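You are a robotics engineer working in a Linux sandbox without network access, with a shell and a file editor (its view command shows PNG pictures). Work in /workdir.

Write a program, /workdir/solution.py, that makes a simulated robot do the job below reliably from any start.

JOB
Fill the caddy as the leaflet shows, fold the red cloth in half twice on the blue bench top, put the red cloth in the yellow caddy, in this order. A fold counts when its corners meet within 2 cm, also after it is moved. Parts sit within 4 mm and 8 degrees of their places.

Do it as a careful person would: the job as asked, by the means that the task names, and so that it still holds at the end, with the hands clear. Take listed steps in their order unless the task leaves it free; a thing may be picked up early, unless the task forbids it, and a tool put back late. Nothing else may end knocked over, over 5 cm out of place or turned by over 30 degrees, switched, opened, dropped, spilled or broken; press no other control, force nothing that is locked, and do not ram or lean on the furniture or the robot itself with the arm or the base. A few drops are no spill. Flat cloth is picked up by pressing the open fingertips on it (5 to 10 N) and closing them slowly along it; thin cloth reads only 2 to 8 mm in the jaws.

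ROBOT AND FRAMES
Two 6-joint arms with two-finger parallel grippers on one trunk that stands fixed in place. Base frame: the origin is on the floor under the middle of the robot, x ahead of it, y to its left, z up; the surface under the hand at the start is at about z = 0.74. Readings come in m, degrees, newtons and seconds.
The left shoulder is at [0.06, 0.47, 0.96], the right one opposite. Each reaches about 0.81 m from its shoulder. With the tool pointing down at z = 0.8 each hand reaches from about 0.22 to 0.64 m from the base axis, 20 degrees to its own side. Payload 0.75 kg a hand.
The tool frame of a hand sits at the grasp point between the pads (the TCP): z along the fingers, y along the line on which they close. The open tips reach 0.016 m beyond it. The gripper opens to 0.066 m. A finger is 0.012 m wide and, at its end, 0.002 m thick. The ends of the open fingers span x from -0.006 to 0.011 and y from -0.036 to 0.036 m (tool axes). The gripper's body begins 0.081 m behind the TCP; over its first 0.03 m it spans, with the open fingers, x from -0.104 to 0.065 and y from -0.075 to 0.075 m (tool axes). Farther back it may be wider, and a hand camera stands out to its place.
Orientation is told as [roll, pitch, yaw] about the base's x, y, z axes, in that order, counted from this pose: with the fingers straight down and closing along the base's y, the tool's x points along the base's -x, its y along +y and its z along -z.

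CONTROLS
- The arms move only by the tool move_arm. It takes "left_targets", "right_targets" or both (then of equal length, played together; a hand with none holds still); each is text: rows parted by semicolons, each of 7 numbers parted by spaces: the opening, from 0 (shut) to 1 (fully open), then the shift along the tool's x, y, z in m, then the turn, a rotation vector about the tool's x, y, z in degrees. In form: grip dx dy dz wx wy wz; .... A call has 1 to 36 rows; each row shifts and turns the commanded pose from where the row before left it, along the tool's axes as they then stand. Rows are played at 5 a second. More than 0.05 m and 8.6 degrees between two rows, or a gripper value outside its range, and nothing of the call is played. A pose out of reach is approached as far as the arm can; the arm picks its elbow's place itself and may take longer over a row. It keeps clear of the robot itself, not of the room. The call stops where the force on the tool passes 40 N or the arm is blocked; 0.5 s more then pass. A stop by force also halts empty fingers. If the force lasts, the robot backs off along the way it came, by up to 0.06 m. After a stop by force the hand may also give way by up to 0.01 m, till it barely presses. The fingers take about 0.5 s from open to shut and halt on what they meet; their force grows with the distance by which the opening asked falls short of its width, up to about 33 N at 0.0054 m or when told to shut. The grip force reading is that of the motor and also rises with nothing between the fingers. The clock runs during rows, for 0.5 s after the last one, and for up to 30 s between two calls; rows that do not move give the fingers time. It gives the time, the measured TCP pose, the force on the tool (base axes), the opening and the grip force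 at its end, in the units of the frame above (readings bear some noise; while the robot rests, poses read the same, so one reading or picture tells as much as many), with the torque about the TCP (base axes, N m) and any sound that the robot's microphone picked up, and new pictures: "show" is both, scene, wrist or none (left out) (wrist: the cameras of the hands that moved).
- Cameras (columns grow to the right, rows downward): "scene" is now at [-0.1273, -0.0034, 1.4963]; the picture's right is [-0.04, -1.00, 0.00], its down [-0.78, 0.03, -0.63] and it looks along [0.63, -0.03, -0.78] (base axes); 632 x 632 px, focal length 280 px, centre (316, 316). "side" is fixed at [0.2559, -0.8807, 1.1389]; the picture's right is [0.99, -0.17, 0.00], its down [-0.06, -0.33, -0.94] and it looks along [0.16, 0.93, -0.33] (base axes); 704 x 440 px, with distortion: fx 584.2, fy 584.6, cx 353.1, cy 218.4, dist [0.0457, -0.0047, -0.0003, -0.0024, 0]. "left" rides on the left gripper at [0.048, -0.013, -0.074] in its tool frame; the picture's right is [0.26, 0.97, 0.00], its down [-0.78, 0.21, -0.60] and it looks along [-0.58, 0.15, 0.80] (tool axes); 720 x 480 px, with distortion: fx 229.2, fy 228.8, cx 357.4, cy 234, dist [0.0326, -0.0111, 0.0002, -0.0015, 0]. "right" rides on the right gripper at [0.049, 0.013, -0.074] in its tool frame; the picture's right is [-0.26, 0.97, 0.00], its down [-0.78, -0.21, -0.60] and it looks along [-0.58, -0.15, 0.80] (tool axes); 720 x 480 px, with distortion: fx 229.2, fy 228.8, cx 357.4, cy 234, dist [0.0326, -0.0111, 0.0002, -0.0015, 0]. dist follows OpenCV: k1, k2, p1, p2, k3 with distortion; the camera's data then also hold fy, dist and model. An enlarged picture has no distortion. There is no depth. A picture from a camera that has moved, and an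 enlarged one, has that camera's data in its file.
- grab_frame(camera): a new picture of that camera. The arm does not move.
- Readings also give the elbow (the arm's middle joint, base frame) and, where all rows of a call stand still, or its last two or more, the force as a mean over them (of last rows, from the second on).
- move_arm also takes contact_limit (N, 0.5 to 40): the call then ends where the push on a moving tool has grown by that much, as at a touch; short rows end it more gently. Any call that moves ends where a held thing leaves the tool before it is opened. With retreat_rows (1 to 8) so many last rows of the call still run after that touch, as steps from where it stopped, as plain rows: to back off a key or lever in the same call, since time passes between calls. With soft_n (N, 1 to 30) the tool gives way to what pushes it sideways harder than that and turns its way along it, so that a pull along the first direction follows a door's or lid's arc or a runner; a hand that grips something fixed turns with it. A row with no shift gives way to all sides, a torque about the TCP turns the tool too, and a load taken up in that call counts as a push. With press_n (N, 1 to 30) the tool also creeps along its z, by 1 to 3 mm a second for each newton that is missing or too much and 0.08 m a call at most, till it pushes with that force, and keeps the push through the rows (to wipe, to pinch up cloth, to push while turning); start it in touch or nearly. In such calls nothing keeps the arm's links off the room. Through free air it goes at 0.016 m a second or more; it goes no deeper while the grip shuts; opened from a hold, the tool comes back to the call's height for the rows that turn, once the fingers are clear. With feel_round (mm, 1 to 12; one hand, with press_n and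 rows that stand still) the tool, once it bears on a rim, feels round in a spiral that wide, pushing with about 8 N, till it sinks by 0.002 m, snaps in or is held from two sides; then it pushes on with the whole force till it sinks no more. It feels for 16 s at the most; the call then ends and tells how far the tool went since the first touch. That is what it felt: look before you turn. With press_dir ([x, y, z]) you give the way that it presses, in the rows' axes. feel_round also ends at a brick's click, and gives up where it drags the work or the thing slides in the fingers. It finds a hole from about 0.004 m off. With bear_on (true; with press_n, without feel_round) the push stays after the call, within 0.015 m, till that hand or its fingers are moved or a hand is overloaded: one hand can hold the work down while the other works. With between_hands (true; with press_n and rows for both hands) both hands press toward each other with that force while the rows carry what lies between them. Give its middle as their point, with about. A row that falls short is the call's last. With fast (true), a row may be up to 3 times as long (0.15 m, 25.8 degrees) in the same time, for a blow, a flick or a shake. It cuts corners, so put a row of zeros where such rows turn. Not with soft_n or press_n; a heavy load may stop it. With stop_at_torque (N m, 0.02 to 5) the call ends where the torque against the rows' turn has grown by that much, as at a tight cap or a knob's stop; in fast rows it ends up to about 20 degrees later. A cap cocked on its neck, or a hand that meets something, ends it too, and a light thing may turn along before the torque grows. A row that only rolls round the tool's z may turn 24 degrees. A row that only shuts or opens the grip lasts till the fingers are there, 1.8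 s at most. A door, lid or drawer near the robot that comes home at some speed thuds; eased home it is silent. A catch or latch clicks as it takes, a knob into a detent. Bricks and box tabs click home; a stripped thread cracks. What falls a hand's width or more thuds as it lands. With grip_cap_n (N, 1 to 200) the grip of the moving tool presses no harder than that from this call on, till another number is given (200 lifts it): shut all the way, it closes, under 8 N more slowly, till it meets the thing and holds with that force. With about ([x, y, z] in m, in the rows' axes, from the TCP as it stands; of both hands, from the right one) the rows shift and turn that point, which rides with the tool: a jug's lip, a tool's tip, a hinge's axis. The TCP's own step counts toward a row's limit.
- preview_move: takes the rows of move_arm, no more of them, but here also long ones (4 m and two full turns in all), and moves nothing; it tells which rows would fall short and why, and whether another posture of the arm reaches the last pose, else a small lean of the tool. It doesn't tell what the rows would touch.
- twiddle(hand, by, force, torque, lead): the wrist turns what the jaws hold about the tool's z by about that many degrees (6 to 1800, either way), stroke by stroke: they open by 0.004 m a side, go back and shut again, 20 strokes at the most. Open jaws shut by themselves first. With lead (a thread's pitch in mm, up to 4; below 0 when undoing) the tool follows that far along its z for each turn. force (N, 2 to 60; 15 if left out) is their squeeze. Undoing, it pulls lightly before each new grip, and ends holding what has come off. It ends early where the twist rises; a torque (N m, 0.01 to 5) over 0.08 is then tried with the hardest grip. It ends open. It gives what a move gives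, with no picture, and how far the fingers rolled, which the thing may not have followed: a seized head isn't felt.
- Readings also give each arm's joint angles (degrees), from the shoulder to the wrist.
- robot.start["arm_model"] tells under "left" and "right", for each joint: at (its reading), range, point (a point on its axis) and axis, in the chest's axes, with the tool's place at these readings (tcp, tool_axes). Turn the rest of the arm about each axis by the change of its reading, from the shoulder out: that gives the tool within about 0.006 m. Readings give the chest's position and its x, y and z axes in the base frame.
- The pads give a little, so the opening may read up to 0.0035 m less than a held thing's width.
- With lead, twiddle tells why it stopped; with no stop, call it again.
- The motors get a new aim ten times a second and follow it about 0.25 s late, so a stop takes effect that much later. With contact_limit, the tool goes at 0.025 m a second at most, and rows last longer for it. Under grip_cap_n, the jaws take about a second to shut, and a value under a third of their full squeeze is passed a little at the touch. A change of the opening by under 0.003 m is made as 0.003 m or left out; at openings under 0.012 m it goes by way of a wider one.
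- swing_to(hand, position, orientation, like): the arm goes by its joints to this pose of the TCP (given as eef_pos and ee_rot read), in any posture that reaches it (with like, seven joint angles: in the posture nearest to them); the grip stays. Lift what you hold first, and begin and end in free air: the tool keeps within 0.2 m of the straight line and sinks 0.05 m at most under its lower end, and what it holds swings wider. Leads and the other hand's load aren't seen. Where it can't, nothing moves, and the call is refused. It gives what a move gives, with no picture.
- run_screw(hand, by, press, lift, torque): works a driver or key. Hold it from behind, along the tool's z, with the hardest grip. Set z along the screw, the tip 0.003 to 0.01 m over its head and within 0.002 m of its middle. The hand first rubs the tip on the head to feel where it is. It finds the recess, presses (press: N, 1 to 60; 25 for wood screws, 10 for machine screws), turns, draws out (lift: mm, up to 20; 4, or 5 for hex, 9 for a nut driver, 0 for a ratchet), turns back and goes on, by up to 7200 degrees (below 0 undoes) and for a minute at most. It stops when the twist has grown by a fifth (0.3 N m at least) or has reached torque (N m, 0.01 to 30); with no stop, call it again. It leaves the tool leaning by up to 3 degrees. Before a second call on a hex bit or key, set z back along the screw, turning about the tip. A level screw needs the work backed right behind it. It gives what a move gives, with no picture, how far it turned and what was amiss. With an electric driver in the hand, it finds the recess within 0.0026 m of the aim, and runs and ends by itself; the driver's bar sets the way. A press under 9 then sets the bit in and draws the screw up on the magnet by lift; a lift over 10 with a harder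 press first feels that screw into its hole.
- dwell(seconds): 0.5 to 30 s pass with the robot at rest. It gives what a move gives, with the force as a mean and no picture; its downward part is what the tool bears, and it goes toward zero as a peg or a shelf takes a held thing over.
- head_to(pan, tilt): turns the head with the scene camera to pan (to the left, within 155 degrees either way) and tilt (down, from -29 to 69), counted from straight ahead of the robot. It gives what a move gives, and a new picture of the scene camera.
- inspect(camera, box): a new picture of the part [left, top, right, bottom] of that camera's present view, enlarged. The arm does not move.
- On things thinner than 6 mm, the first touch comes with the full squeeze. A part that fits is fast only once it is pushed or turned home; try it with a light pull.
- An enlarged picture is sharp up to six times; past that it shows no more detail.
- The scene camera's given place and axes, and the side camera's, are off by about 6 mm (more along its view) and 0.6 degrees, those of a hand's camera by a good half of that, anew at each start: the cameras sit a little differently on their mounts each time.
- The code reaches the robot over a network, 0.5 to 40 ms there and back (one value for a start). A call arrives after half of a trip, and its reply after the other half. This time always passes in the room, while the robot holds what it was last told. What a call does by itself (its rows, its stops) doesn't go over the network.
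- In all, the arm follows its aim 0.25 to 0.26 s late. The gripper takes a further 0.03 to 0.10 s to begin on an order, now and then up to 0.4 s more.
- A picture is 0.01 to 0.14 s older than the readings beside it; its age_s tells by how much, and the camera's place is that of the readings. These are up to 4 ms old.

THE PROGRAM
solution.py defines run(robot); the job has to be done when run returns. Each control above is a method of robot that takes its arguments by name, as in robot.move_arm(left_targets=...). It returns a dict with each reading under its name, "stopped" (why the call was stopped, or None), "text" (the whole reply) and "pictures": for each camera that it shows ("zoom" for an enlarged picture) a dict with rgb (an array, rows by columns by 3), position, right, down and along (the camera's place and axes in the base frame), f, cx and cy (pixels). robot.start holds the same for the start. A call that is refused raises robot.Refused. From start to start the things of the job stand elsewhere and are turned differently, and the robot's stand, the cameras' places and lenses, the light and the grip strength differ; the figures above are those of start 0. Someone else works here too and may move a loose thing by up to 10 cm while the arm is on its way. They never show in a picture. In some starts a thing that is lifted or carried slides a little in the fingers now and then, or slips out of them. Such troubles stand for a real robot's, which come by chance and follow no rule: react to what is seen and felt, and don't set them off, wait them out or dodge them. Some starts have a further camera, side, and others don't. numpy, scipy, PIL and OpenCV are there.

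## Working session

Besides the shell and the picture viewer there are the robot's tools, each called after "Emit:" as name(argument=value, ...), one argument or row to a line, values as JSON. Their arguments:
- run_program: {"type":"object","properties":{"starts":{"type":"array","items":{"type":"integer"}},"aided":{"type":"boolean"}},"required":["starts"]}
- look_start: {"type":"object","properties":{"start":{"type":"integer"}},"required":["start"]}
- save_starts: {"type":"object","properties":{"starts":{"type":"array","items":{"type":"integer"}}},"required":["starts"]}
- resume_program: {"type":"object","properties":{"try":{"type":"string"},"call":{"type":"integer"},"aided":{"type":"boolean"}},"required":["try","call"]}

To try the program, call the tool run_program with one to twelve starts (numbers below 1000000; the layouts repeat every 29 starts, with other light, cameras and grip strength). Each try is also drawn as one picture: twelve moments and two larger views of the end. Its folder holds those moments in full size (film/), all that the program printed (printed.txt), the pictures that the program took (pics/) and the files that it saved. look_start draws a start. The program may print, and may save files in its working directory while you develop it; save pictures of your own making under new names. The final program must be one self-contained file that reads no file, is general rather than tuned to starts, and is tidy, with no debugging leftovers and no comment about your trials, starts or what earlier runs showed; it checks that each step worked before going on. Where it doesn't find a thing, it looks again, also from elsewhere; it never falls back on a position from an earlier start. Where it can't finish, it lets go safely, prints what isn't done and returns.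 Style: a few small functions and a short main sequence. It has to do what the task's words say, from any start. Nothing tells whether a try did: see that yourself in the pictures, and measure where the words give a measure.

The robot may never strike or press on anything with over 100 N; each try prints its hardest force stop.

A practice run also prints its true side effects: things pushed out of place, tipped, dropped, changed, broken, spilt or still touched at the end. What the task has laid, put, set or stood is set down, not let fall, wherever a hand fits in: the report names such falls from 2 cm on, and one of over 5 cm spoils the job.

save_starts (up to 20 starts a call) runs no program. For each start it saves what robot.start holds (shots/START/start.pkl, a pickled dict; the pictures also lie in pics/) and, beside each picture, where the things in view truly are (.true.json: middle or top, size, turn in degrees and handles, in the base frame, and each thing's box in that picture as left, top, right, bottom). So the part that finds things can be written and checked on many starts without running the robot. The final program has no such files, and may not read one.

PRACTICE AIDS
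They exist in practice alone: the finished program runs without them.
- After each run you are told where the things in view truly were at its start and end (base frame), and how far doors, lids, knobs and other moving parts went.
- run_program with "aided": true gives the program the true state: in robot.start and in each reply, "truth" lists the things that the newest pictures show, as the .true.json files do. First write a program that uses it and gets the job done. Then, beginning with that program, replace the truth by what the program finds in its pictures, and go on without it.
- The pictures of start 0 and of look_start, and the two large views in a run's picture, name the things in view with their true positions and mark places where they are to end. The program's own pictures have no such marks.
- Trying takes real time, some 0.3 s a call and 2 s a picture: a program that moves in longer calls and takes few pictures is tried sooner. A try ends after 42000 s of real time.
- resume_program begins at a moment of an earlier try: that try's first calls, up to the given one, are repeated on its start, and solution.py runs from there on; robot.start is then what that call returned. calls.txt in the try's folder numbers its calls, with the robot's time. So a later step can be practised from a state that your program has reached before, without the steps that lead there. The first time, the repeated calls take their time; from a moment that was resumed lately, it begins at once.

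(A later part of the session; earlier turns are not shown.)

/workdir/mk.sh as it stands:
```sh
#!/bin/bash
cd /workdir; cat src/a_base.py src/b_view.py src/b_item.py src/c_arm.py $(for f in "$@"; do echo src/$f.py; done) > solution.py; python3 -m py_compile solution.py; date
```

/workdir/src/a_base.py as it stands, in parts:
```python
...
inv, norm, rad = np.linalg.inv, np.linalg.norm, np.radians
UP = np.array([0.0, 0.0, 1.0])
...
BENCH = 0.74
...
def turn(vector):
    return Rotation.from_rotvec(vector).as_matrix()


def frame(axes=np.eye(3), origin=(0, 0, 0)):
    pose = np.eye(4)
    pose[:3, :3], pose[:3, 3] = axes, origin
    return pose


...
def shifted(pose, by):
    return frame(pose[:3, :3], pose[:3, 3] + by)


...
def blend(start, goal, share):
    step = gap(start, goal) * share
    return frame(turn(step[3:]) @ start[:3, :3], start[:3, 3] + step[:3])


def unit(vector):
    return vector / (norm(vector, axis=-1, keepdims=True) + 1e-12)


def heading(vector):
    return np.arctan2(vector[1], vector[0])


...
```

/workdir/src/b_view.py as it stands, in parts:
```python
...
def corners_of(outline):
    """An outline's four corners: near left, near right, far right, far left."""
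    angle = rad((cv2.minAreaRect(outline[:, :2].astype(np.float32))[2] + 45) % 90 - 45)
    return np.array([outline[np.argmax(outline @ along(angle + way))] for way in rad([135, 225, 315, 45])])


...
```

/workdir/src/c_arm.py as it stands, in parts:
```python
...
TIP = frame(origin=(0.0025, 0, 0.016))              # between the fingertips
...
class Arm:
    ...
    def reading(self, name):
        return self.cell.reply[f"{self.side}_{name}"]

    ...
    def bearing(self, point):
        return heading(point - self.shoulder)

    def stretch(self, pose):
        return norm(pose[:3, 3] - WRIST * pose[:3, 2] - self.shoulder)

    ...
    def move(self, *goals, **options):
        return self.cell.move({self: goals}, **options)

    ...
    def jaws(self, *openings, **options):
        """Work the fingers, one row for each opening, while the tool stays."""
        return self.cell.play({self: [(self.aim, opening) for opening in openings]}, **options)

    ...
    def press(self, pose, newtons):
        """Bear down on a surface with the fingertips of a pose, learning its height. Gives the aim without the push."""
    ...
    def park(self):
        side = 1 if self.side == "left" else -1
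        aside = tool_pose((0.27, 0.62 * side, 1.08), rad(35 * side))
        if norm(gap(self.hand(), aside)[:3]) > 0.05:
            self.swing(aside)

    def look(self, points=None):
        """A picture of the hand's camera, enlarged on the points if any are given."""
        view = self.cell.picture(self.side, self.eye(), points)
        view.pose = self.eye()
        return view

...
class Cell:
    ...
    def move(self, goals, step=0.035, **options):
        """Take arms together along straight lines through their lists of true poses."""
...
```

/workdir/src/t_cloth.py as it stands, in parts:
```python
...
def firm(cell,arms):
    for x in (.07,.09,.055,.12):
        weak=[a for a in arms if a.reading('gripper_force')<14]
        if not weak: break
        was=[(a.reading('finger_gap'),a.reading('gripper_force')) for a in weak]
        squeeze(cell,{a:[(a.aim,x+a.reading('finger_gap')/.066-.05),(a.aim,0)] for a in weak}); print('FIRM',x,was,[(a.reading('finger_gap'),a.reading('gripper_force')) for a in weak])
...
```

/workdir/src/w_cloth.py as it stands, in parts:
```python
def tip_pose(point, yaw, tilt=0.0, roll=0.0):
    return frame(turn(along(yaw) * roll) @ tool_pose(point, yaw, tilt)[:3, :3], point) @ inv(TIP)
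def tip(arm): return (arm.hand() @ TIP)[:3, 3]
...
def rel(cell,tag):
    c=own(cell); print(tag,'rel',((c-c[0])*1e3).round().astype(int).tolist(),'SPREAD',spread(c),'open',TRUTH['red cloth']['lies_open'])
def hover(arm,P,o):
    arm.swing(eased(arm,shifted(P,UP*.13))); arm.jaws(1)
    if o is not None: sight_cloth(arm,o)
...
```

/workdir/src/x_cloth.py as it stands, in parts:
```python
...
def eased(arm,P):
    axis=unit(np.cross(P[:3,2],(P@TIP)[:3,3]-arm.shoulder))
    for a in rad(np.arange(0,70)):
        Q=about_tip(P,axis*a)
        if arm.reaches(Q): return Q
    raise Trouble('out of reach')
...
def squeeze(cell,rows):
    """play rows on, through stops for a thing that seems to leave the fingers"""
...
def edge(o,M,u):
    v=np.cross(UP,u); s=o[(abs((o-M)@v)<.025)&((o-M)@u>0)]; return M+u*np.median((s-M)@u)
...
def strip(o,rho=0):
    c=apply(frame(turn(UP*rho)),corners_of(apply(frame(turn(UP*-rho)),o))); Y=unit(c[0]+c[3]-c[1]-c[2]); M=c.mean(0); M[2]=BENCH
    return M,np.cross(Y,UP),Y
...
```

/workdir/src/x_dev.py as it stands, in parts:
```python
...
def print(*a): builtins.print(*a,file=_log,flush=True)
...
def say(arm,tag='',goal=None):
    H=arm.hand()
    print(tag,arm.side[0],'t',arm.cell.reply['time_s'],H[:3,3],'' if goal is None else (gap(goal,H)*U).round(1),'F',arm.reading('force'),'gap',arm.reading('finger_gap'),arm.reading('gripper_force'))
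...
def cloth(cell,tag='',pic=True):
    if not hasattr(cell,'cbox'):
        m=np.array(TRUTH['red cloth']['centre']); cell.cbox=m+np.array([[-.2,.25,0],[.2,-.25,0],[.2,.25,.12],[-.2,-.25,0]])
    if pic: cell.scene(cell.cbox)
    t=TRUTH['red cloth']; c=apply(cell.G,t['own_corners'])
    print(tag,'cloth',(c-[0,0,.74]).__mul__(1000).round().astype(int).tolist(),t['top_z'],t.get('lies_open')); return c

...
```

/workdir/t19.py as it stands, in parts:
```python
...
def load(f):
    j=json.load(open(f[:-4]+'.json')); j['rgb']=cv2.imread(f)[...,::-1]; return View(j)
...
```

```bash
cd /workdir; cat src/d_fill.py
```

```text
# ---------------------------------------------------------------- filling the caddy

CARRY = 0.135                       # how far a part is lifted to pass over the others


def corners_round(part, pose, margin):
    reach = part.radius + margin
    return apply(pose, list(itertools.product((-reach, reach), (-reach, reach), (-0.01, part.height + 0.005))))


def seat(caddy, part):
    """A part's pose in its hole; its x is the way that the label faces."""
    return caddy @ frame(turn(UP * -np.pi / 2), (*HOLES[part.name][:2], FLOOR))


def grasp(part, foot, yaw, tilt):
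    return tool_pose(foot + UP * part.grip, yaw, tilt)


def work_area(cell):
    y = cell.caddy[1, 3]
    return np.array(list(itertools.product((0.2, 0.7), (y - 0.36, y + 0.5), (BENCH, BENCH + 0.12))))


def overview(cell):
    """A scene picture of the work area; if the caddy has been moved, it is found anew."""
    for arm in cell.arms:
        arm.park()
    view, corners = cell.scene(work_area(cell)), caddy_corners(cell.caddy)
    eye, _, met = fit_caddy(view, cell.caddy, (0.003, 0.005))
    keep('over',view,cell.right,PARTS[0],T=dict(TRUTH),G=getattr(cell,'G',None)) #DEV
    print('over',met.sum(),np.abs(view.pixel(corners, eye) - view.pixel(corners)).max().round(1)) #DEV
    if met.sum() < 80 or np.abs(view.pixel(corners, eye) - view.pixel(corners)).max() > 3:
        survey(cell)
        view = cell.scene(work_area(cell))
    return view


def seated(cell, part):
    """Whether a part's cap shows where it belongs."""
    goal = seat(cell.caddy, part)
    view = cell.scene(corners_round(part, goal, 0.03))
    cover = coverage(view, colours(view) == part.cap, goal[None],
                     np.linspace(part.cap_foot + 0.003, part.height, 5), np.linspace(-0.6, 0.6, 5) * part.cap_radius)
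    print('seated',part.name,cover,err(cell,part,goal)) #DEV
    return cover[0] > 0.3


def lookouts(cell, view):
    """Pictures to search in, each with its camera: the scene's, then the hands' from above."""
    yield view, cell.scene
    for arm, y in ((cell.right, cell.caddy[1, 3]), (cell.left, cell.caddy[1, 3] + 0.35)):
        point = np.array([0.3, np.clip(y, arm.shoulder[1] - 0.4, arm.shoulder[1] + 0.4), 1.1])
        arm.swing(tool_pose(point, 0, rad(15)))
        yield arm.look(work_area(cell)), arm.look
        arm.park()


def locate(cell, view, part):
    """A part's pose, and whether the way that its label faces is known."""
    for view, camera in lookouts(cell, view):
        for score, pose in find_part(view, part):
            close = camera(corners_round(part, pose, 0.03))
            standing = pose[2, 2] > 0.5
            pose, share = fit_part(close, part, pose, (0.012, 0.012, 0.003, 0.003, 0.003) if standing else
                                   (0.008, 0.008, 0.012, 0.1, 0.1))
            keep('cand',close,cell.right,part,fit=pose,G=getattr(cell,'G',None)) #DEV
            print('cand',part.name,round(score,2),round(share,2),standing,pose[:3,3]) #DEV
            if share > 0.47 and not standing:
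                raise Trouble(f"the {part.name} is lying")
            if share > 0.47:
                way = label_heading(close, part, pose[:3, 3]) if part.label else 0
                hidden = heading(pose[:3, 3] - close.pose[:3, 3])
                return frame(turn(UP * (hidden if way is None else way)), pose[:3, 3]), way is not None
    raise Trouble(f"the {part.name} isn't in view")


def awkwardness(arm, part, foot, yaw, tilt):
    """How awkward it is to hold a standing part in this way; inf if the arm can't."""
    pose = grasp(part, foot, yaw, tilt)
    swerve, stretch = np.arccos(np.cos(yaw - arm.bearing(foot))), arm.stretch(shifted(pose, UP * 0.04))
    if swerve > rad(160) - 2 * tilt * (tilt > rad(20)) or stretch > STRETCH:
        return np.inf
    to_eye = unit(((pose @ arm.mount)[:3, 3] - foot)[:2])
    ways = [(seat(arm.cell.caddy, other)[:3, 3] - foot)[:2] for other in PARTS[:PARTS.index(part)]]
    hidden = any(norm(way) < 0.055 and unit(way) @ to_eye > 0.7 for way in ways)
    return tilt + swerve * (0.05 + tilt) + 10 * max(0, stretch - 0.555) + hidden * (0.1 if part.label else 1)


def plan(arm, part, pose, goal, tilts, slack):
    """The least awkward way to take a part and set it down within `slack` of the goal's turn:
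    (awkwardness, tilt, yaw to take, yaw to set down)."""
    yaws, spin = rad(np.arange(0, 360, 10)), heading(goal[:, 0]) - heading(pose[:, 0])
    amiss = np.where(np.cos(yaws[:, None] - yaws) < np.cos(slack) - 1e-6, np.inf, 0)
    ways = []
    for tilt in rad(tilts):
        taking, setting = (np.array([awkwardness(arm, part, at[:3, 3], yaw + more, tilt) for yaw in yaws])
                           for at, more in ((pose, 0), (goal, spin)))
        costs = taking[:, None] + setting + amiss
        i, j = np.unravel_index(costs.argmin(), costs.shape)
        ways.append((costs[i, j], tilt, yaws[i], yaws[j] + spin))
    return min(ways)


def free_spots(cell, view):
    """Points of the bench and of the caddy's bay with nothing near them."""
    tones = colours(view)
    bench = np.array(list(itertools.product(np.arange(0.28, 0.56, 0.02), np.arange(-0.7, 0.3, 0.02), [BENCH])))
    bay = apply(cell.caddy, list(itertools.product((-0.09, -0.06, -0.03), (-0.08, -0.04, 0, 0.04, 0.08), [FLOOR])))
    round_them = [along(angle) * reach for angle in rad(np.arange(0, 360, 20)) for reach in (0.01, 0.022, 0.034)]
    return np.concatenate([spots[sample(np.float32(tones == colour), view.pixel(spots[:, None] + round_them)).min(1) > 0.5]
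                           for spots, colour in ((bench, "bench"), (bay, "yellow"))])


def choose_move(cell, spots, part, pose, known):
    """Arm, goal and way: into the hole if that can be done, else to a better place on the bench."""
    goal, foot = seat(cell.caddy, part), pose[:3, 3]
    for arm in (cell.right, cell.left) * known:
        way = plan(arm, part, pose, goal, range(0, 31, 5), 0 if part.label else np.pi)
        if way[0] < np.inf and (arm is cell.right or arm.stretch(grasp(part, goal[:3, 3], way[3], way[1])) < 0.56):
            return arm, goal, way
    top = UP * (part.grip + 0.04)
    arm = min(cell.arms, key=lambda arm: arm.least_tilt(foot + top) + (arm is cell.left) * 0.1)
    leans = np.array([(max(arm.least_tilt(at + top) for at in (foot, spot)), cell.right.least_tilt(spot + top)) for spot in spots])
    costs = leans.sum(1) + np.abs(norm(spots - cell.right.shoulder, axis=1) - 0.47) + 0.2 * norm(spots - foot, axis=1)
    for i in np.argsort(costs)[:np.isfinite(costs).sum()]:
        goal = frame(turn(UP * heading(cell.lenses["scene"].told[:3, 3] - spots[i])), spots[i])
        way = plan(arm, part, pose, goal, np.degrees(leans[i, 0]) + np.arange(0, 7, 2), np.pi if known else 1)
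        if way[0] < np.inf:
            return arm, goal, way
    raise Trouble(f"no arm can move the {part.name}")


def take(arm, part, pose, yaw, tilt):
    """Grip a standing part by its cap and lift it."""
    hover = grasp(part, pose[:3, 3], yaw, tilt) @ frame(origin=(0, 0, -0.055))
    arm.swing(arm.raised(hover, 0.06))
    arm.grip = 2 * part.cap_radius / 0.066 + 0.33
    arm.move(hover)
    view = arm.look(corners_round(part, pose, 0.025))
    seen, share = fit_part(view, part, pose, (0.015, 0.015, 0.009, 0.02, 0.02))
    keep('take',view,arm,part,fit=seen,guess=pose) #DEV
    print('take',part.name,arm.side,round(share,2),(gap(pose,seen)*U).round(1)) #DEV
    if share < 0.45:
        raise Trouble(f"the {part.name} is no longer there")
    goal = grasp(part, seen[:3, 3] + (seen[:3, 2] - UP) * part.grip, yaw, tilt)
    arm.move(goal @ frame(origin=(0, 0, -0.012)), step=0.02)
    arm.settle(goal, 0.0025, 3)
    arm.jaws(0, 0, grip_cap_n=25)
    say(arm,'shut',goal) #DEV
    if not 2 * part.cap_radius - 0.005 < arm.reading("finger_gap") < 2 * part.radius + 0.004:
        raise Trouble(f"the fingers missed the {part.name}")
    hand = arm.hand()
    arm.held = inv(hand) @ frame(pose[:3, :3], seen[:3, 3])
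    arm.move(shifted(hand, UP * 0.034), arm.raised(hand, CARRY), step=0.015)


def sight_held(arm, part, sightings, points=()):
    """Measure how the part lies in the fingers, in a picture that also holds the points.
    Reflections and edges behind it can mislead, so the sighting nearest to the others counts."""
    hand = arm.hand()
    view = arm.look([*corners_round(part, hand @ arm.held, 0.02), *points])
    pose, share = fit_part(view, part, hand @ arm.held, (0.004, 0.004, 0.004, 0.03, 0.03))
    slid, more = fit_part(view, part, hand @ arm.held, (0.008, 0.008, 0.015, 0.25, 0.25))
    print('held',round(share,2),round(more,2),(twist(inv(hand@arm.held)@pose)*U).round(1),(twist(inv(hand@arm.held)@slid)*U).round(1),'foot',(apply(inv(hand),pose[:3,3])*1e3).round(1)) #DEV
    keep('held',view,arm,part,fit=pose,guess=hand@arm.held) #DEV
    if max(share, more) < 0.45:
        raise Trouble(f"the {part.name} isn't seen in the fingers")
    if more > share + 0.12:
        sightings.clear()
        pose = slid
    sightings.insert(0, inv(hand) @ pose)
    arm.held = min(sightings, key=lambda held: sum(norm((held - other)[:3, 3]) for other in sightings))
    return view


def sight_hole(arm, part, sightings):
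    """Look at the held part over the caddy. Gives its seat, as the arm would go to it."""
    caddy = arm.cell.caddy
    view = sight_held(arm, part, sightings, corners_round(part, seat(caddy, part), 0.04)[::2] + UP * RIM)
    eye, _, met = fit_caddy(view, caddy)
    print('hole',met.sum(),(gap(view.pose,eye)*U).round(1)) #DEV
    if met.sum() < 40:
        raise Trouble(f"the hole for the {part.name} isn't in sight")
    return seat(view.pose @ inv(eye) @ caddy, part)


def upright(arm, goal, yaw):
    """The tool's pose, at about that yaw, that stands the held part on the goal."""
    pose = goal @ inv(arm.held)
    return goal @ frame(turn(UP * (yaw + np.pi / 2 - heading(pose[:, 1])))) @ inv(arm.held)


def lower(arm, goal, mouth):
    """Lower the held part's foot to the goal, or till it meets something; it is brought dead on line
    at the height of the hole's mouth. Gives the height that is left."""
    lagging, foot = 0, (arm.hand() @ arm.held)[:3, 3]
    for _ in range(40):
        miss, height = goal[:3, 3] - foot, foot[2] - goal[2, 3]
        if height < 0.001 or lagging > 0.0045:
            break
        inside = height < mouth - 0.005
        off_line = 0 < height - mouth < 0.005 and norm(miss[:2]) > 0.0006 and lagging < 0.002
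        drop = min(height, 0.005) if inside else 0 if off_line else 0.002
        due = foot + arm.creep(arm.held[:3, 3], np.r_[miss[:2] * (0 if inside else 0.8), -drop])
        foot = (arm.hand() @ arm.held)[:3, 3]
        lagging = max(0, 0.9 * lagging + foot[2] - due[2])
        print('  low',((foot-goal[:3,3])*1e3).round(1),drop,round(lagging*1e3,1),arm.reading('force')) #DEV
    return foot[2] - goal[2, 3]


def let_go(arm):
    """Open a little and withdraw."""
    arm.jaws(*(np.linspace(0.003, 0.011, 3) + min(arm.reading("finger_gap"), 0.055)) / 0.066)
    arm.held, hand = None, arm.hand()
    arm.move(arm.raised(hand, 0.035), arm.raised(hand, 0.09), step=0.015)


def insert(arm, part, yaw):
    """Put the held part into its hole."""
    goal, mouth = seat(arm.cell.caddy, part), RIM - FLOOR
    arm.carry(arm.raised(upright(arm, goal, yaw), CARRY))
    for attempt in range(4):
        sightings = [arm.held]
        for height in (0.055, 0.035 - 0.004 * attempt, 0.012):
            arm.move(arm.raised(upright(arm, goal, yaw), mouth + height), step=0.015)
            goal = sight_hole(arm, part, sightings)
        left = lower(arm, goal, mouth)
        print('left',part.name,round(left*1e3,1)) #DEV
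        if left < 0.012:
            return let_go(arm)
        arm.move(arm.raised(arm.hand(), 0.03), step=0.01)
    raise Trouble(f"the {part.name} doesn't go into its hole")


def stand(arm, part, goal, yaw):
    """Stand the held part on the bench."""
    arm.carry(arm.raised(upright(arm, goal, yaw), CARRY))
    sightings = [arm.held]
    for height in (0.05, 0.025):
        arm.move(arm.raised(upright(arm, goal, yaw), height), step=0.015)
        with contextlib.suppress(Trouble):
            sight_held(arm, part, sightings)
    arm.move(shifted(upright(arm, goal, yaw), UP * 0.014), step=0.015)
    lower(arm, shifted(goal, UP * -0.02), -1)
    let_go(arm)


def recover(arm, part, spots):
    """After a mishap: stand what the hand still holds on a free spot, and withdraw."""
    hand = arm.hand()
    if arm.held is None or arm.reading("finger_gap") < 0.008:
        return let_go(arm)
    arm.move(arm.raised(hand, 0.034), arm.raised(hand, 0.08), step=0.015)
    for spot in sorted(spots, key=lambda spot: norm(spot - hand[:3, 3])):
        if arm.reaches(shifted(upright(arm, frame(origin=spot), arm.bearing(spot)), UP * 0.04)):
            return stand(arm, part, frame(origin=spot), arm.bearing(spot))
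    raise Trouble(f"there is no place to put the {part.name} down")


def stow(cell, part):
    """Bring a part into its hole, by way of the bench where it has to be turned or handed over."""
    view = overview(cell)
    for _ in range(7):
        spots, (pose, known) = free_spots(cell, view), locate(cell, view, part)
        print('loc',part.name,pose[:3,3],known,err(cell,part,pose)) #DEV
        arm, goal, (_, tilt, yaw, end_yaw) = choose_move(cell, spots, part, pose, known)
        print('plan',arm.side,goal[:3,3],np.degrees([tilt,yaw,end_yaw]).round()) #DEV
        direct = np.allclose(goal, seat(cell.caddy, part))
        try:
            take(arm, part, pose, yaw, tilt)
            insert(arm, part, end_yaw) if direct else stand(arm, part, goal, end_yaw)
        except Trouble as trouble:
            print(f"{trouble}; trying again")
            recover(arm, part, spots)
        view = overview(cell)
        if direct and seated(cell, part):
            return
    raise Trouble(f"the {part.name} isn't in its hole")


def fill(cell):
    for part in PARTS:
        stow(cell, part)
```

```bash
cd /workdir; cat src/b_view.py src/b_item.py
```

```text
# ---------------------------------------------------------------- pictures

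class View:
    """A picture with its camera's pose and lens."""

    def __init__(self, picture):
        axes = np.c_[picture["right"], picture["down"], picture["along"]]
        self.rgb = cv2.GaussianBlur(picture["rgb"].astype(np.float32), (0, 0), 0.8)
        self.told = frame(Rotation.from_matrix(axes).as_matrix(), picture["position"])
        self.pose = self.told
        self.focal = np.array([picture["f"], picture.get("fy", picture["f"])])
        self.centre = np.array([picture["cx"], picture["cy"]]) - 0.5
        self.dist = np.array(picture.get("dist", np.zeros(5)), float)

    def pixel(self, points, pose=None):
        """Where points of the base frame show; those behind the camera fall outside."""
        local = apply(inv(self.pose if pose is None else pose), points)
        x, y = (np.clip(local[..., i] / np.maximum(local[..., 2], 1e-4), -2.2, 2.2) for i in (0, 1))
        k1, k2, p1, p2, k3 = self.dist
        r = np.minimum(x * x + y * y, 4)
        return self.centre + self.focal * np.stack(
            [x * k + 2 * p1 * x * y + p2 * (r + 2 * x * x), y * k + p1 * (r + 2 * y * y) + 2 * p2 * x * y], -1)

    def on_plane(self, pixels, height):
        """The points at a given height that show at pixels of an undistorted picture."""
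        flat = (pixels - self.centre) / self.focal
        rays = np.insert(flat, 2, 1, axis=-1) @ self.pose[:3, :3].T
        return self.pose[:3, 3] + rays * (height - self.pose[2, 3]) / rays[..., 2:]

    def outline(self, mask, height):
        """The outline of the mask's largest patch, taken to lie at a given height."""
        mask = cv2.morphologyEx(mask.astype(np.uint8), cv2.MORPH_CLOSE, np.ones((3, 3)))
        patches = cv2.findContours(mask, cv2.RETR_EXTERNAL, cv2.CHAIN_APPROX_NONE)[0]
        if not patches:
            raise Trouble("nothing of that colour is in view")
        return self.on_plane(max(patches, key=cv2.contourArea)[:, 0], height)

    def box(self, points):
        """The part of the picture that holds the points."""
        pixels, size = self.pixel(points), np.array(self.rgb.shape[1::-1])
        low, high = np.clip(pixels.min(0), 0, size), np.clip(pixels.max(0), 0, size)
        half = size / 2 * np.clip(((high - low) / size).max(), 1 / 6, 1)
        middle = np.clip((low + high) / 2, half, size - half)
        return [int(round(v)) for v in np.r_[middle - half, middle + half]]


def sample(image, pixels):
    pixels = pixels.astype(np.float32)
    return cv2.remap(image, pixels[..., 0], pixels[..., 1], cv2.INTER_LINEAR, borderValue=(np.nan,) * 4)


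def yellowness(rgb):
    """From 0.2 to 0.6 on the caddy, about 0 on wood and white, below 0 on the bench."""
    red, green, blue = np.moveaxis(rgb, -1, 0)
    return (green - blue - np.abs(red - green)) / (rgb.max(-1) + 10)


def middles(ends):
    """Middle and outward normal of short edges given by the pixels of their two ends."""
    return ends.mean(0), unit((ends[1] - ends[0])[..., ::-1] * [-1, 1])


def fit_edges(project, strength, spread, reaches):
    """Fit a model's edges to a picture.

    project(x) gives the edges' ends in pixels, strength(pixels) the step across them along
    rows of pixels; spread is the prior's deviation of x. Gives x, its information matrix and
    which edges were met.
    """
    x, prior = np.zeros(len(spread)), np.diag(1 / np.square(spread))
    for reach in reaches:
        middle, normal = middles(project(x))
        steps = np.arange(-reach - 2, reach + 2.1, 0.5)
        step = np.nan_to_num(strength(middle[:, None] + steps[:, None] * normal[:, None]))
        peaks = (step[:, 1:-1] > 1) & (step[:, 1:-1] >= np.maximum(step[:, :-2], step[:, 2:]))
        steps, seen = steps[2:-2], peaks.any(1)
        best = np.argmax(peaks * (step * np.exp(-0.5 * (steps / reach) ** 2))[:, 1:-1], 1) + 1
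        before, peak, after = (step[np.arange(len(step)), best + i] for i in (-1, 0, 1))
        fine = 0.25 * np.clip((before - after) / np.minimum(before - 2 * peak + after, -1e-6), -2, 2)
        found = middle + (steps[best] + fine)[:, None] * normal
        for scale in reach / np.array([3, 3, 5, 5]):
            miss, slope = slopes(lambda y: ((project(y).mean(0) - found) * normal).sum(1), x)
            weight = seen / (2 * scale * (1 + (miss / scale) ** 2)) ** 2
            information = slope.T @ (slope * weight[:, None])
            x = x - np.linalg.solve(information + prior, slope.T @ (weight * miss) + prior @ x)
    return x, information, seen & (np.abs(miss) < reaches[-1] / 3)


# ---------------------------------------------------------------- the caddy

def caddy_edges(eye):
    """Short edges on the caddy's outline and round its holes, seen from a point; all in the caddy's frame.

    The yellow lies to their left. Also tells which of them are rims of plain holes.
    """
    corners = [(-0.13, -0.124), (0.07, -0.124), (0.13, -0.124), (0.13, 0.124), (0.07, 0.124), (-0.13, 0.124)]
    edges = []
    for a, b in itertools.pairwise(np.insert(corners + corners[:1], 2, 0, axis=1)):
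        height = 0 if np.cross(eye - a, b - a)[2] > 0 else RIM if min(a[0], b[0]) > 0 else WALL
        shares = np.arange(0.0035, norm(b - a), 0.007)
        edges += [(a + unit(b - a) * share + UP * height, unit(b - a), False) for share in shares]
    for (x, y, radius), angle in itertools.product(HOLES.values(), rad(np.arange(0, 360, 12))):
        plain = radius < 0.015
        edges.append(([x, y, RIM] + along(angle) * (radius if plain else 0.0227), along(angle - np.pi / 2), plain))
    points, ways, plain = map(np.array, zip(*edges))
    return points + 0.0005 * np.array([-1, 1])[:, None, None] * ways, plain


def best_overlap(view, poses):
    """Of many similar poses of the caddy, the one whose edges lie best on the picture's."""
    edges, plain = caddy_edges(apply(inv(poses[len(poses) // 2]), view.pose[:3, 3]))
    score = cv2.GaussianBlur(np.clip(yellowness(view.rgb), 0, 0.2), (0, 0), 2)
    middle, normal = middles(view.pixel(apply_each(poses, edges[:, ~plain])))
    return poses[np.argmax(np.nansum(sample(score, middle - 3 * normal) - sample(score, middle + 3 * normal), 1))]


def fit_caddy(view, caddy, spread=(0.01, 0.04), reaches=(24, 14, 8, 5, 3, 3)):
    """The camera pose from which the caddy looks as it does, its information, and the edges met."""
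    edges, plain = caddy_edges(apply(inv(caddy), view.pose[:3, 3]))
    edges = apply(caddy, edges)

    def strength(pixels):
        rows = sample(view.rgb, pixels)
        wide = np.pad(rows, ((0, 0), (8, 3), (0, 0)), "edge")
        yellow, red = yellowness(wide), wide[..., 0] + 1
        inner = np.minimum(yellow[:, :-15], yellow[:, 5:-10])
        fall = np.where(plain[:, None], 1 - red[:, 15:] / red[:, 5:-10], inner - yellow[:, 15:])
        return norm(rows[:, :-4] - rows[:, 4:], axis=2) / 12 * np.clip(fall / 0.08 - 1, 0, 1) * (inner > 0.06)

    x, information, met = max((fit_edges(lambda x: view.pixel(edges, view.pose @ nudge(x)), strength, np.repeat(spread, 3),
                                         reaches[first:]) for first in range(len(reaches) - 2)), key=lambda fit: fit[2].sum())
    return view.pose @ nudge(x), information, met


def find_caddy(view):
    """Search a scene picture for the caddy: its pose, and how many of its edges were met."""
    outline = view.outline(yellowness(view.rgb) > 0.17, BENCH + 0.015)
    (x, y), _, angle = cv2.minAreaRect(outline[:, :2].astype(np.float32))
    shifts, fits = np.arange(-0.021, 0.022, 0.003), []
    for quarter in (0, 90, 180, 270):
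        caddy = best_overlap(view, np.array([
            frame(turn(UP * rad(angle + quarter + off)), (x + dx, y + dy, BENCH))
            for off in (-3, -1.5, 0, 1.5, 3) for dx in shifts for dy in shifts]))
        pose, _, met = fit_caddy(view, caddy, (0.02, 0.03), (8, 5, 3, 3))
        fits.append((view.pose @ inv(pose) @ caddy, met.sum()))
    return max(fits, key=lambda fit: fit[1])


def levelled(pose):
    """The same pose, flat on the bench."""
    return frame(turn(UP * heading(pose[:, 0])), (pose[0, 3], pose[1, 3], BENCH))


# ---------------------------------------------------------------- the cloth

def redness(rgb):
    """About 0.6 on the cloth; below 0.2 on the bench, the caddy and wood."""
    red, green, blue = np.moveaxis(rgb, -1, 0)
    return (red - green - np.abs(green - blue)) / (red + 20)


def cloth_outline(view, height=BENCH + 0.002):
    return view.outline(redness(view.rgb) > 0.2, height)


def corners_of(outline):
    """An outline's four corners: near left, near right, far right, far left."""
    angle = rad((cv2.minAreaRect(outline[:, :2].astype(np.float32))[2] + 45) % 90 - 45)
    return np.array([outline[np.argmax(outline @ along(angle + way))] for way in rad([135, 225, 315, 45])])


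def fit_outline(view, outline, spread=(0.008, 0.015), reaches=(24, 12, 6, 4)):
    """The camera pose from which the cloth's outline looks as it does, its information, and the edges met."""
    red, edges = redness(view.rgb), np.stack([outline[:-12:8], outline[12::8]])

    def strength(pixels):
        rows = sample(red, pixels)
        return (rows[:, :-4] - rows[:, 4:]) / 0.1 * (sample(view.rgb.max(2), pixels)[:, 4:] > 70)

    x, information, met = fit_edges(lambda x: view.pixel(edges, view.pose @ nudge(x)),
                                    strength, np.repeat(spread, 3), reaches)
    return view.pose @ nudge(x), information, met


# ---------------------------------------------------------------- the parts

Part = collections.namedtuple("Part", "name cap body height radius shoulder cap_radius cap_foot grip label")
BOTTLE = (0.085, 0.0177, 0.06, 0.0135, 0.07, 0.087, 0.053)
PEN = (0.125, 0.0067, 0.1, 0.0077, 0.1, 0.114, None)
PARTS = [*(Part(colour, colour, "white", *BOTTLE) for colour in ("purple", "blue", "green", "red")),
         Part("spirit", "black", "black", 0.089, 0.0124, 0.062, 0.0095, 0.072, 0.089, 0.038),
         Part("thermometer", "orange", "grey", *PEN), Part("marker", "black", "black", *PEN)]

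PALETTE = [                         # how things show, in shade and in gloss
    ("bench", 130, 155, 180), ("bench", 158, 176, 200), ("white", 215, 215, 215), ("grey", 115, 120, 132),
    ("black", 55, 52, 56), ("black", 85, 84, 90), ("yellow", 200, 175, 50), ("yellow", 235, 225, 150),
    ("yellow", 160, 130, 30), ("orange", 225, 135, 50), ("orange", 230, 160, 95), ("purple", 170, 88, 208),
    ("blue", 70, 125, 215), ("blue", 105, 155, 230), ("green", 80, 187, 117), ("red", 217, 86, 85),
    ("red", 225, 135, 133)]


def colours(view):
    """For each pixel, the name of the nearest colour of the palette; the bench sets the white balance."""
    def tone(rgb):
        return np.log(np.asarray(rgb) + 12) @ [[1.6, 0, 0.15], [-1.6, 1, 0.15], [0, -1, 0.15]]

    ahead = view.on_plane(np.indices(view.rgb.shape[:2])[::-1].transpose(1, 2, 0), BENCH)[..., 0]
    bench = view.rgb[(view.rgb[..., 2] > 1.1 * view.rgb[..., 0] + 5) & (ahead > 0.25) & (ahead < 0.85)]
    gains = PALETTE[0][1:] / np.median(bench, 0) if len(bench) else np.ones(3)
    tones = tone(view.rgb * np.sqrt(gains * gains.mean()))
    return np.array([name for name, *_ in PALETTE])[np.argmin([norm(tones - tone(rgb), axis=2) for _, *rgb in PALETTE], 0)]


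def coverage(view, mask, poses, heights, widths):
    """For each pose of a part, the share of points at these heights and sideways offsets that fall on the mask."""
    feet, axes = poses[:, None, :3, 3], poses[:, None, :3, 2]
    sides = unit(np.cross(axes, feet - view.pose[:3, 3]))
    height, width = np.array(list(itertools.product(heights, widths))).T[..., None]
    return np.nan_to_num(sample(mask.astype(np.float32), view.pixel(feet + axes * height + sides * width))).mean(1)


def likeness(view, masks, part, poses):
    """For each pose, how well the colours on and round the part's cap and body fit, from 0 to 1."""
    def share(which, heights, widths):
        return coverage(view, masks[which], poses, heights, widths)

    cap, body = np.linspace(part.cap_foot, part.height, 4), np.linspace(part.height - 0.08, part.cap_foot - 0.025, 5)
    inside, outside = np.array([-0.7, 0, 0.7]), np.array([-1, 1])
    return (share(0, cap, inside * part.cap_radius) * (0.4 + 0.6 * share(1, body, inside * part.radius))
            * (1 - share(0, cap, outside * (part.cap_radius + 0.004)))
            * (1 - share(0, [part.height + 1.5 * part.cap_radius + 0.004], inside * part.cap_radius) / 2)
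            * (1 - share(1, body, outside * (part.radius + 0.004))))


def find_part(view, part):
    """The likeliest poses of a part that stands or lies in a picture, best first."""
    tones = colours(view)
    masks, found = (tones == part.cap, tones == part.body), []
    pixels = np.argwhere(masks[0][::2, ::2])[:, ::-1] * 2
    for axes in [np.eye(3)] + [turn(UP * yaw) @ turn([0, np.pi / 2, 0]) for yaw in rad(np.arange(0, 360, 10))]:
        reach = axes[:, 2] * (part.cap_foot + part.height) / 2
        feet = view.on_plane(pixels, BENCH + 0.002 + max(reach[2], part.radius)) - reach
        feet = feet[(feet[:, 0] > 0.17) & (feet[:, 0] < 0.8)][:30000]
        if len(feet):
            poses = np.tile(frame(axes), (len(feet), 1, 1))
            poses[:, :3, 3] = feet
            scores = likeness(view, masks, part, poses) * (1 if axes[2, 2] > 0.5 else 0.5)
            for _ in range(3):
                found.append((scores.max(), poses[scores.argmax()]))
                scores = scores * (norm(feet - feet[scores.argmax()], axis=1) > 0.03)
    return [(score, pose) for score, pose in sorted(found, key=lambda fit: -fit[0])[:4] if score > 0.15]


def part_edges(part, eye):
    """Short edges on a part's outline and under its cap, seen from a point; all in the part's frame."""
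    facing, edges = heading(eye), []
    for radius, low, high in ((part.radius, 0.001, part.shoulder), (part.cap_radius, part.cap_foot, part.height - 0.001)):
        half = np.arccos(min(radius / norm(eye[:2]), 1))
        for side, z in itertools.product((-half, half), np.arange(low + 0.002, high - 0.002, 0.002)):
            edges.append([along(facing + side) * radius + UP * (z + end) for end in (0, 0.0005)])
        rims = [(low, eye[2] > 0 or low > 0.001)] + [(high, eye[2] < high)] * (low > 0.001)
        for z, near in rims:
            for angle in np.linspace(-half, half, 20) if near else np.linspace(half, 2 * np.pi - half, 28):
                edges.append([along(facing + angle + end) * radius + UP * z for end in (-0.02, 0.02)])
    return np.transpose(edges, (1, 0, 2))


def contrast(before, after):
    """Over 1 where two colours differ clearly."""
    return norm(before - after, axis=-1) / (0.0125 * (before + after).mean(-1) + 2)


def fit_part(view, part, pose, spread):
    """A part's pose (origin at its foot) fitted to a picture, and the share of its edges that were met.

    The spread bounds the shift of its top and its lean from the given pose.
    """
    edges = part_edges(part, apply(inv(pose), view.pose[:3, 3])) - UP * part.height
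    smooth, blurred = (cv2.GaussianBlur(view.rgb, (0, 0), sigma) for sigma in (1, 2.5))
    steps = np.random.default_rng(0).uniform(-1, 1, (3000, 6)) * np.r_[spread, 0]
    tops = pose @ frame(origin=UP * part.height) @ np.array([nudge(step) for step in steps])
    middle, normal = middles(view.pixel(apply_each(tops, edges[:, ::2])))
    scores = np.nansum(np.minimum(contrast(sample(blurred, middle + 2 * normal), sample(blurred, middle - 2 * normal)), 6), 1)

    def strength(pixels):
        rows = sample(smooth, pixels)
        return np.log2(1 + contrast(rows[:, :-4], rows[:, 4:]))

    fits = []
    for top in tops[np.argsort(-scores)[:6]]:
        x, _, met = fit_edges(lambda x: view.pixel(apply(top @ nudge(np.r_[x, 0]), edges)), strength,
                              np.array(spread) / 2, (10, 6, 4, 3, 3))
        fits.append((top @ nudge(np.r_[x, 0]) @ frame(origin=-UP * part.height), met.mean()))
    return max(fits, key=lambda fit: fit[1])


def label_heading(view, part, foot):
    """The way that a standing bottle's label faces, or None if it is hidden."""
    angles = heading(view.pose[:3, 3] - foot) + rad(np.arange(-70, 71))
    ring = foot + np.array([along(angle) for angle in angles]) * part.radius
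    rows = UP * np.linspace(-0.0025, 0.0025, 6)[:, None, None]
    band, plain = (sample(view.rgb.min(2), view.pixel(ring + rows + UP * z)) for z in (part.label, 0.0635))
    printed = np.nan_to_num(np.abs(band - plain.mean(0)).max(0))
    level = max(0.5 * np.percentile(printed, 92), 30)
    ways = angles[70] + rad(np.arange(-135, 136))
    scores = (np.abs(ways[:, None] - angles) <= rad(65)) @ np.clip(printed / level - 1, -0.5, 0.5)
    return ways[scores > scores.max() - 0.01].mean() if scores.max() > 6 else None
```

View /workdir/start0/pics/000_scene.png

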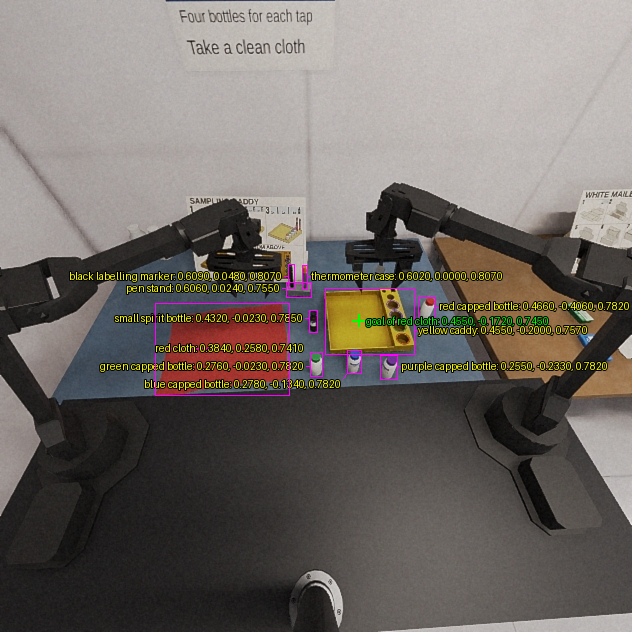

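```bash
cd /workdir; python3 - <<'E'
import json
for t in json.load(open('shots/23/pics/000_scene.true.json')) if isinstance(json.load(open('shots/23/pics/000_scene.true.json')),list) else json.load(open('shots/23/pics/000_scene.true.json')).get('things',[]):
    if 'cloth' in t['name'] or 'bench' in t['name'] or 'caddy' in t['name']: print(t)
E
cat runs/054*/printed.txt | head -30; tail -22 runs/054*/log.txt | cut -c1-200
cat > src/s_cloth.py <<'E'
def bite(cell,a,o,O,u,w0=.06,h=.005,n=14,still=1,end=.013,pics=1,rise=0,look=True):
    """the outer fingertip stands at O, the inner one drags the stack toward it"""
    yaw=heading(u)-np.pi/2; side=1
    if np.cos(yaw-a.bearing(O))<0: yaw+=np.pi; side=-1
    r=np.arcsin(h/w0); O=np.r_[O[:2],BENCH]
    def pose(t,w=w0): return tip_pose(O+u*w/2+UP*(h/2+.008*np.sin(t)),yaw,t,r*side)
    t=next(t for t in rad(np.arange(0,45,1)) if max(a.stretch(pose(t,w)) for w in (w0,0))<.575); P=pose(t)
    if look: hover(a,P,o)
    a.jaws(w0/.066); light=a.press(P,n); say(a,'press',P); pushed=a.aim
    if pics: a.look()
    ws=np.linspace(w0,end,13)[1:]
    for part in np.array_split(ws,3 if pics else 1):
        squeeze(cell,{a:[(shifted(pushed,-u*still*(w0-w)/2-UP*.0002*(i%2)),w/.066) for i,w in enumerate(part)]}); say(a,'closing',P)
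        if pics: a.look()
    d=-u*still*(w0-end)/2; light=shifted(light,d); half=blend(a.aim,light,.5)
    squeeze(cell,{a:[(half,end/.066),(half,0),(half,0)]}); firm(cell,[a]); squeeze(cell,{a:[(light,0)]}); say(a,'shut',P)
    if pics: a.look()
    return shifted(P,d)
def lift_lay(cell,a,P,u,d,top=.25,flip=1,lean=35,skew=.6,L=.225):
    p=tip(a); p[2]=BENCH; ax=np.cross(UP,d); T=P@TIP
    flat=turn(np.cross(u,UP)*np.pi/2)@tip_pose(p,heading(P[:,1])-np.pi/2)[:3,:3]
    H=turn(ax*np.pi/2)@flat; V=turn(UP*np.arctan2(np.cross(u,d)[2],u@d))@tip_pose(p,heading(P[:,1])-np.pi/2)[:3,:3]
    H=blend(frame(V),frame(H),skew)
    def at(s,z,lean=0,w=1): return eased(a,frame(turn(-ax*rad(lean))@blend(frame(T[:3,:3]),H,w)[:3,:3],p+d*s+UP*z)@inv(TIP))
    a.move(at(0,.035,10,0),step=.02); c=cloth(cell,'lift'); a.look(); print('corner-tip',((c-tip(a))*1e3).round().tolist())
    a.move(at(.01,.09,10,.4),at(.04,.15,10,.8),step=.02); cloth(cell,'lift2')
    a.move(at(.09,top),step=.02); cloth(cell,'hang'); rel(cell,'hang'); print(tip(a),a.reading('finger_gap'))
    s0,w=(.03,1) if flip else (.26,-1)
    a.move(at(s0,top),step=.02); a.move(at(s0+w*.02,L-.035),at(s0+w*.08,L*.67,-w*lean*.4),step=.015); cloth(cell,'drag')
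    a.move(at(s0+w*.14,L*.45,-w*lean*.8),at(s0+w*.19,.05,-w*lean),at(s0+w*.23,.014,-w*lean),step=.015); cloth(cell,'laid'); rel(cell,'laid')
    a.jaws(.2,.3,.3); a.move(at(s0+w*.26,.04,-w*lean),at(s0+w*.27,.14),step=.02); a.park(); cloth(cell,'in'); rel(cell,'in')
def pick(cell,o,corner=3,toward=0,inset=.022,clear=.004,arm='left',lay={},**k):
    """bite the edge from a corner toward another"""
    a=getattr(cell,arm); c=corners_of(o); c[:,2]=BENCH; M,X,Y=strip(o); t=max((X,-X,Y,-Y),key=lambda v:v@(c[toward]-c[corner]))
    u=np.cross(UP,t); u*=np.sign(u@(M-c[corner])); E=edge(o,c[corner]+t*inset+u*.03,-u)
    P=bite(cell,a,o,E-u*clear,u,**k); lift_lay(cell,a,P,u,unit((c[corner-2]-E)*[1,1,0]),**lay)
E
./mk.sh x_dev x_cloth w_cloth v_cloth u_cloth t_cloth s_cloth r2
rm -f q/*; cat > queue.txt <<'E'
[('042_start23',dict(state='040_start23',f='pick',corner=3,toward=0,inset=.025,w0=.066)),
 ('042_start23',dict(state='040_start23',f='pick',corner=3,toward=2,inset=.025,w0=.066,h=.007)),
 ('042_start23',dict(state='040_start23',f='pick',corner=0,toward=3,inset=.022,w0=.066)),
]
E
```

```text
{'name': 'red cloth', 'centre': [0.385, 0.134, 0.741], 'corners': [[0.534, -0.055, 0.741], [0.526, 0.327, 0.741], [0.227, 0.329, 0.741], [0.236, -0.053, 0.742]], 'top_z': 0.743, 'own_corners': [[0.227, 0.329, 0.741], [0.236, -0.053, 0.742], [0.534, -0.055, 0.741], [0.526, 0.327, 0.741]], 'lies_open': 1.0, 'box': [189, 306, 338, 397]}
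{'name': 'blue bench top', 'top': [0.56, 0.005, 0.74], 'size': [1.23, 0.7], 'yaw': -90.0}
{'name': 'yellow caddy', 'top': [0.453, -0.36, 0.745], 'size': [0.196, 0.24], 'yaw': 12.0}
{'name': 'yellow caddy', 'centre': [0.48, -0.354, 0.757], 'size': [0.26, 0.248, 0.034], 'yaw': 12.0, 'tilt': 0, 'foot_top_z': [0.74, 0.774], 'box': [381, 284, 495, 368]}
JOB 1 042_start23 {'state': '040_start23', 'f': 'corner_pinch', 'inx': 0.022, 'iny': -0.004, 'h': 0.005, 'still': 1, 'w0': 0.06}
 cloth [[302, 433, 3], [298, 423, 3], [303, 419, 6], [310, 422, 1]] 0.761 0.28
sight left 70 113 [ 0.7  1.  -0.4  0.1  0.1 -0.1]
press l t 123.9 [0.328 0.408 0.758] [-0.4 -0.2 -0.6  0.1 -0.4 -0.3] F [3.3, -1.0, 28.5] gap 0.0592 0.1
STOP 125.7 stopped in row 4 (left hand): the held thing left the tool; the commanded pose is now the measured one
closing l t 126.4 [0.328 0.413 0.758] [-0.7  4.4 -0.9  0.  -0.3 -0.4] F [3.6, -4.9, 17.6] gap 0.0439 2.6
 cloth [[302, 434, 3], [299, 433, 17], [304, 428, 21], [311, 432, 1]] 0.762 0.28
STOP 128.6 stopped in row 4 (left hand): the held thing left the tool; the commanded pose is now the measured one
closing l t 129.4 [0.329 0.422 0.758] [-0.3 13.2 -0.7  0.1 -0.5 -0.5] F [2.5, -5.7, 22.2] gap 0.0281 3.1
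 cloth [[303, 437, 3], [301, 439, 27], [304, 433, 32], [311, 432, 1]] 0.772 0.26
closing l t 130.8 [0.328 0.428 0.758] [-0.4 19.6 -0.7  0.1 -0.2 -0.5] F [0.7, -8.0, 29.9] gap 0.0136 7.9
 cloth [[304, 438, 1], [302, 438, 35], [303, 426, 40], [311, 437, 1]] 0.78 0.24
shut l t 133.4 [0.329 0.428 0.759] [-0.  20.   0.1 -0.2 -0.3 -0.5] F [-0.5, -2.0, 15.1] gap 0.0105 20.8
corner-tip [[-23.0, 5.0, -2.0], [-22.0, 10.0, 34.0], [-23.0, 3.0, 37.0], [-16.0, 13.0, -2.0]]
lift cloth [[307, 433, 30], [304, 440, 66], [303, 435, 68], [312, 460, 1]] 0.81 0.25
bottom lost
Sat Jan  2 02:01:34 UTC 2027
```

Emit:
resume_program(
  try="042_start23",
  call=88,
  aided=true,
)

```text
start 23: the program ran to its end; ended at 148 s after 36 calls; force stops 0; side effects: none; picture: runs/055_start23/film.png
truly, at the start (base frame, m): red capped bottle middle [0.268, -0.536, 0.782], turned 158.0 degrees; green capped bottle middle [0.476, -0.12, 0.782], turned 154.0 degrees; blue capped bottle middle [0.276, -0.342, 0.782], turned -62.0 degrees; purple capped bottle middle [0.237, -0.421, 0.782], turned -87.0 degrees; small spirit bottle middle [0.385, -0.136, 0.785], turned 146.0 degrees; thermometer case middle [0.615, -0.082, 0.807], turned -71.0 degrees; black labelling marker middle [0.599, -0.037, 0.807], turned -71.0 degrees; red cloth middle [0.385, 0.134, 0.741], its own corners [[0.227, 0.329, 0.741], [0.236, -0.053, 0.742], [0.534, -0.055, 0.741], [0.526, 0.327, 0.741]], 100% lying open; blue bench top top [0.56, 0.005, 0.74], turned -90.0 degrees; yellow caddy top [0.453, -0.36, 0.745], turned 12.0 degrees; pen stand middle [0.607, -0.06, 0.755], turned -71.0 degrees; yellow caddy middle [0.48, -0.354, 0.757], turned 12.0 degrees; leaflet middle [0.773, 0.085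, 0.873], turned -90.0 degrees
truly, at the end (base frame, m): red capped bottle middle [0.268, -0.536, 0.782], turned 158.0 degrees; green capped bottle middle [0.476, -0.12, 0.782], turned 154.0 degrees; blue capped bottle middle [0.276, -0.342, 0.782], turned -62.0 degrees; purple capped bottle middle [0.237, -0.421, 0.782], turned -87.0 degrees; small spirit bottle middle [0.385, -0.136, 0.785], turned 146.0 degrees; thermometer case middle [0.615, -0.082, 0.807], turned -71.0 degrees; black labelling marker middle [0.599, -0.037, 0.807], turned -71.0 degrees; red cloth middle [0.398, 0.482, 0.75], its own corners [[0.322, 0.454, 0.743], [0.292, 0.595, 0.741], [0.288, 0.598, 0.742], [0.47, 0.406, 0.778]], 38% lying open; blue bench top top [0.56, 0.005, 0.74], turned -90.0 degrees; yellow caddy top [0.453, -0.36, 0.745], turned 12.0 degrees
```

Emit:
resume_program(
  try="042_start23",
  call=88,
  aided=true,
)

```text
start 23: the program ran to its end; ended at 151 s after 36 calls; force stops 0; side effects: none; picture: runs/056_start23/film.png
truly, at the start (base frame, m): red capped bottle middle [0.268, -0.536, 0.782], turned 158.0 degrees; green capped bottle middle [0.476, -0.12, 0.782], turned 154.0 degrees; blue capped bottle middle [0.276, -0.342, 0.782], turned -62.0 degrees; purple capped bottle middle [0.237, -0.421, 0.782], turned -87.0 degrees; small spirit bottle middle [0.385, -0.136, 0.785], turned 146.0 degrees; thermometer case middle [0.615, -0.082, 0.807], turned -71.0 degrees; black labelling marker middle [0.599, -0.037, 0.807], turned -71.0 degrees; red cloth middle [0.385, 0.134, 0.741], its own corners [[0.227, 0.329, 0.741], [0.236, -0.053, 0.742], [0.534, -0.055, 0.741], [0.526, 0.327, 0.741]], 100% lying open; blue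 bench top top [0.56, 0.005, 0.74], turned -90.0 degrees; yellow caddy top [0.453, -0.36, 0.745], turned 12.0 degrees; pen stand middle [0.607, -0.06, 0.755], turned -71.0 degrees; yellow caddy middle [0.48, -0.354, 0.757], turned 12.0 degrees; leaflet middle [0.773, 0.085, 0.873], turned -90.0 degrees
truly, at the end (base frame, m): red capped bottle middle [0.268, -0.536, 0.782], turned 158.0 degrees; green capped bottle middle [0.476, -0.12, 0.782], turned 154.0 degrees; blue capped bottle middle [0.276, -0.342, 0.782], turned -62.0 degrees; purple capped bottle middle [0.237, -0.421, 0.782], turned -87.0 degrees; small spirit bottle middle [0.385, -0.136, 0.785], turned 146.0 degrees; thermometer case middle [0.615, -0.082, 0.807], turned -71.0 degrees; black labelling marker middle [0.599, -0.037, 0.807], turned -71.0 degrees; red cloth middle [0.349, 0.234, 0.746], its own corners [[0.267, 0.326, 0.741], [0.275, 0.314, 0.741], [0.258, 0.297, 0.741], [0.298, 0.327, 0.742]], 29% lying open; blue bench top top [0.56, 0.005, 0.74], turned -90.0 degrees; yellow caddy top [0.453, -0.36, 0.745], turned 12.0 degrees
```

Emit:
resume_program(
  try="042_start23",
  call=88,
  aided=true,
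)

```text
start 23: the program ran to its end; ended at 151 s after 37 calls; force stops 0; side effects: none; picture: runs/057_start23/film.png
truly, at the start (base frame, m): red capped bottle middle [0.268, -0.536, 0.782], turned 158.0 degrees; green capped bottle middle [0.476, -0.12, 0.782], turned 154.0 degrees; blue capped bottle middle [0.276, -0.342, 0.782], turned -62.0 degrees; purple capped bottle middle [0.237, -0.421, 0.782], turned -87.0 degrees; small spirit bottle middle [0.385, -0.136, 0.785], turned 146.0 degrees; thermometer case middle [0.615, -0.082, 0.807], turned -71.0 degrees; black labelling marker middle [0.599, -0.037, 0.807], turned -71.0 degrees; red cloth middle [0.385, 0.134, 0.741], its own corners [[0.227, 0.329, 0.741], [0.236, -0.053, 0.742], [0.534, -0.055, 0.741], [0.526, 0.327, 0.741]], 100% lying open; blue bench top top [0.56, 0.005, 0.74], turned -90.0 degrees; yellow caddy top [0.453, -0.36, 0.745], turned 12.0 degrees; pen stand middle [0.607, -0.06, 0.755], turned -71.0 degrees; yellow caddy middle [0.48, -0.354, 0.757], turned 12.0 degrees; leaflet middle [0.773, 0.085, 0.873], turned -90.0 degrees
truly, at the end (base frame, m): red capped bottle middle [0.268, -0.536, 0.782], turned 158.0 degrees; green capped bottle middle [0.476, -0.12, 0.782], turned 154.0 degrees; blue capped bottle middle [0.276, -0.342, 0.782], turned -62.0 degrees; purple capped bottle middle [0.237, -0.421, 0.782], turned -87.0 degrees; small spirit bottle middle [0.385, -0.136, 0.785], turned 146.0 degrees; thermometer case middle [0.615, -0.082, 0.807], turned -71.0 degrees; black labelling marker middle [0.599, -0.037, 0.807], turned -71.0 degrees; red cloth middle [0.453, 0.26, 0.747], its own corners [[0.495, 0.152, 0.745], [0.491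, 0.149, 0.744], [0.496, 0.151, 0.741], [0.484, 0.184, 0.746]], 27% lying open; blue bench top top [0.56, 0.005, 0.74], turned -90.0 degrees; yellow caddy top [0.453, -0.36, 0.745], turned 12.0 degrees
```

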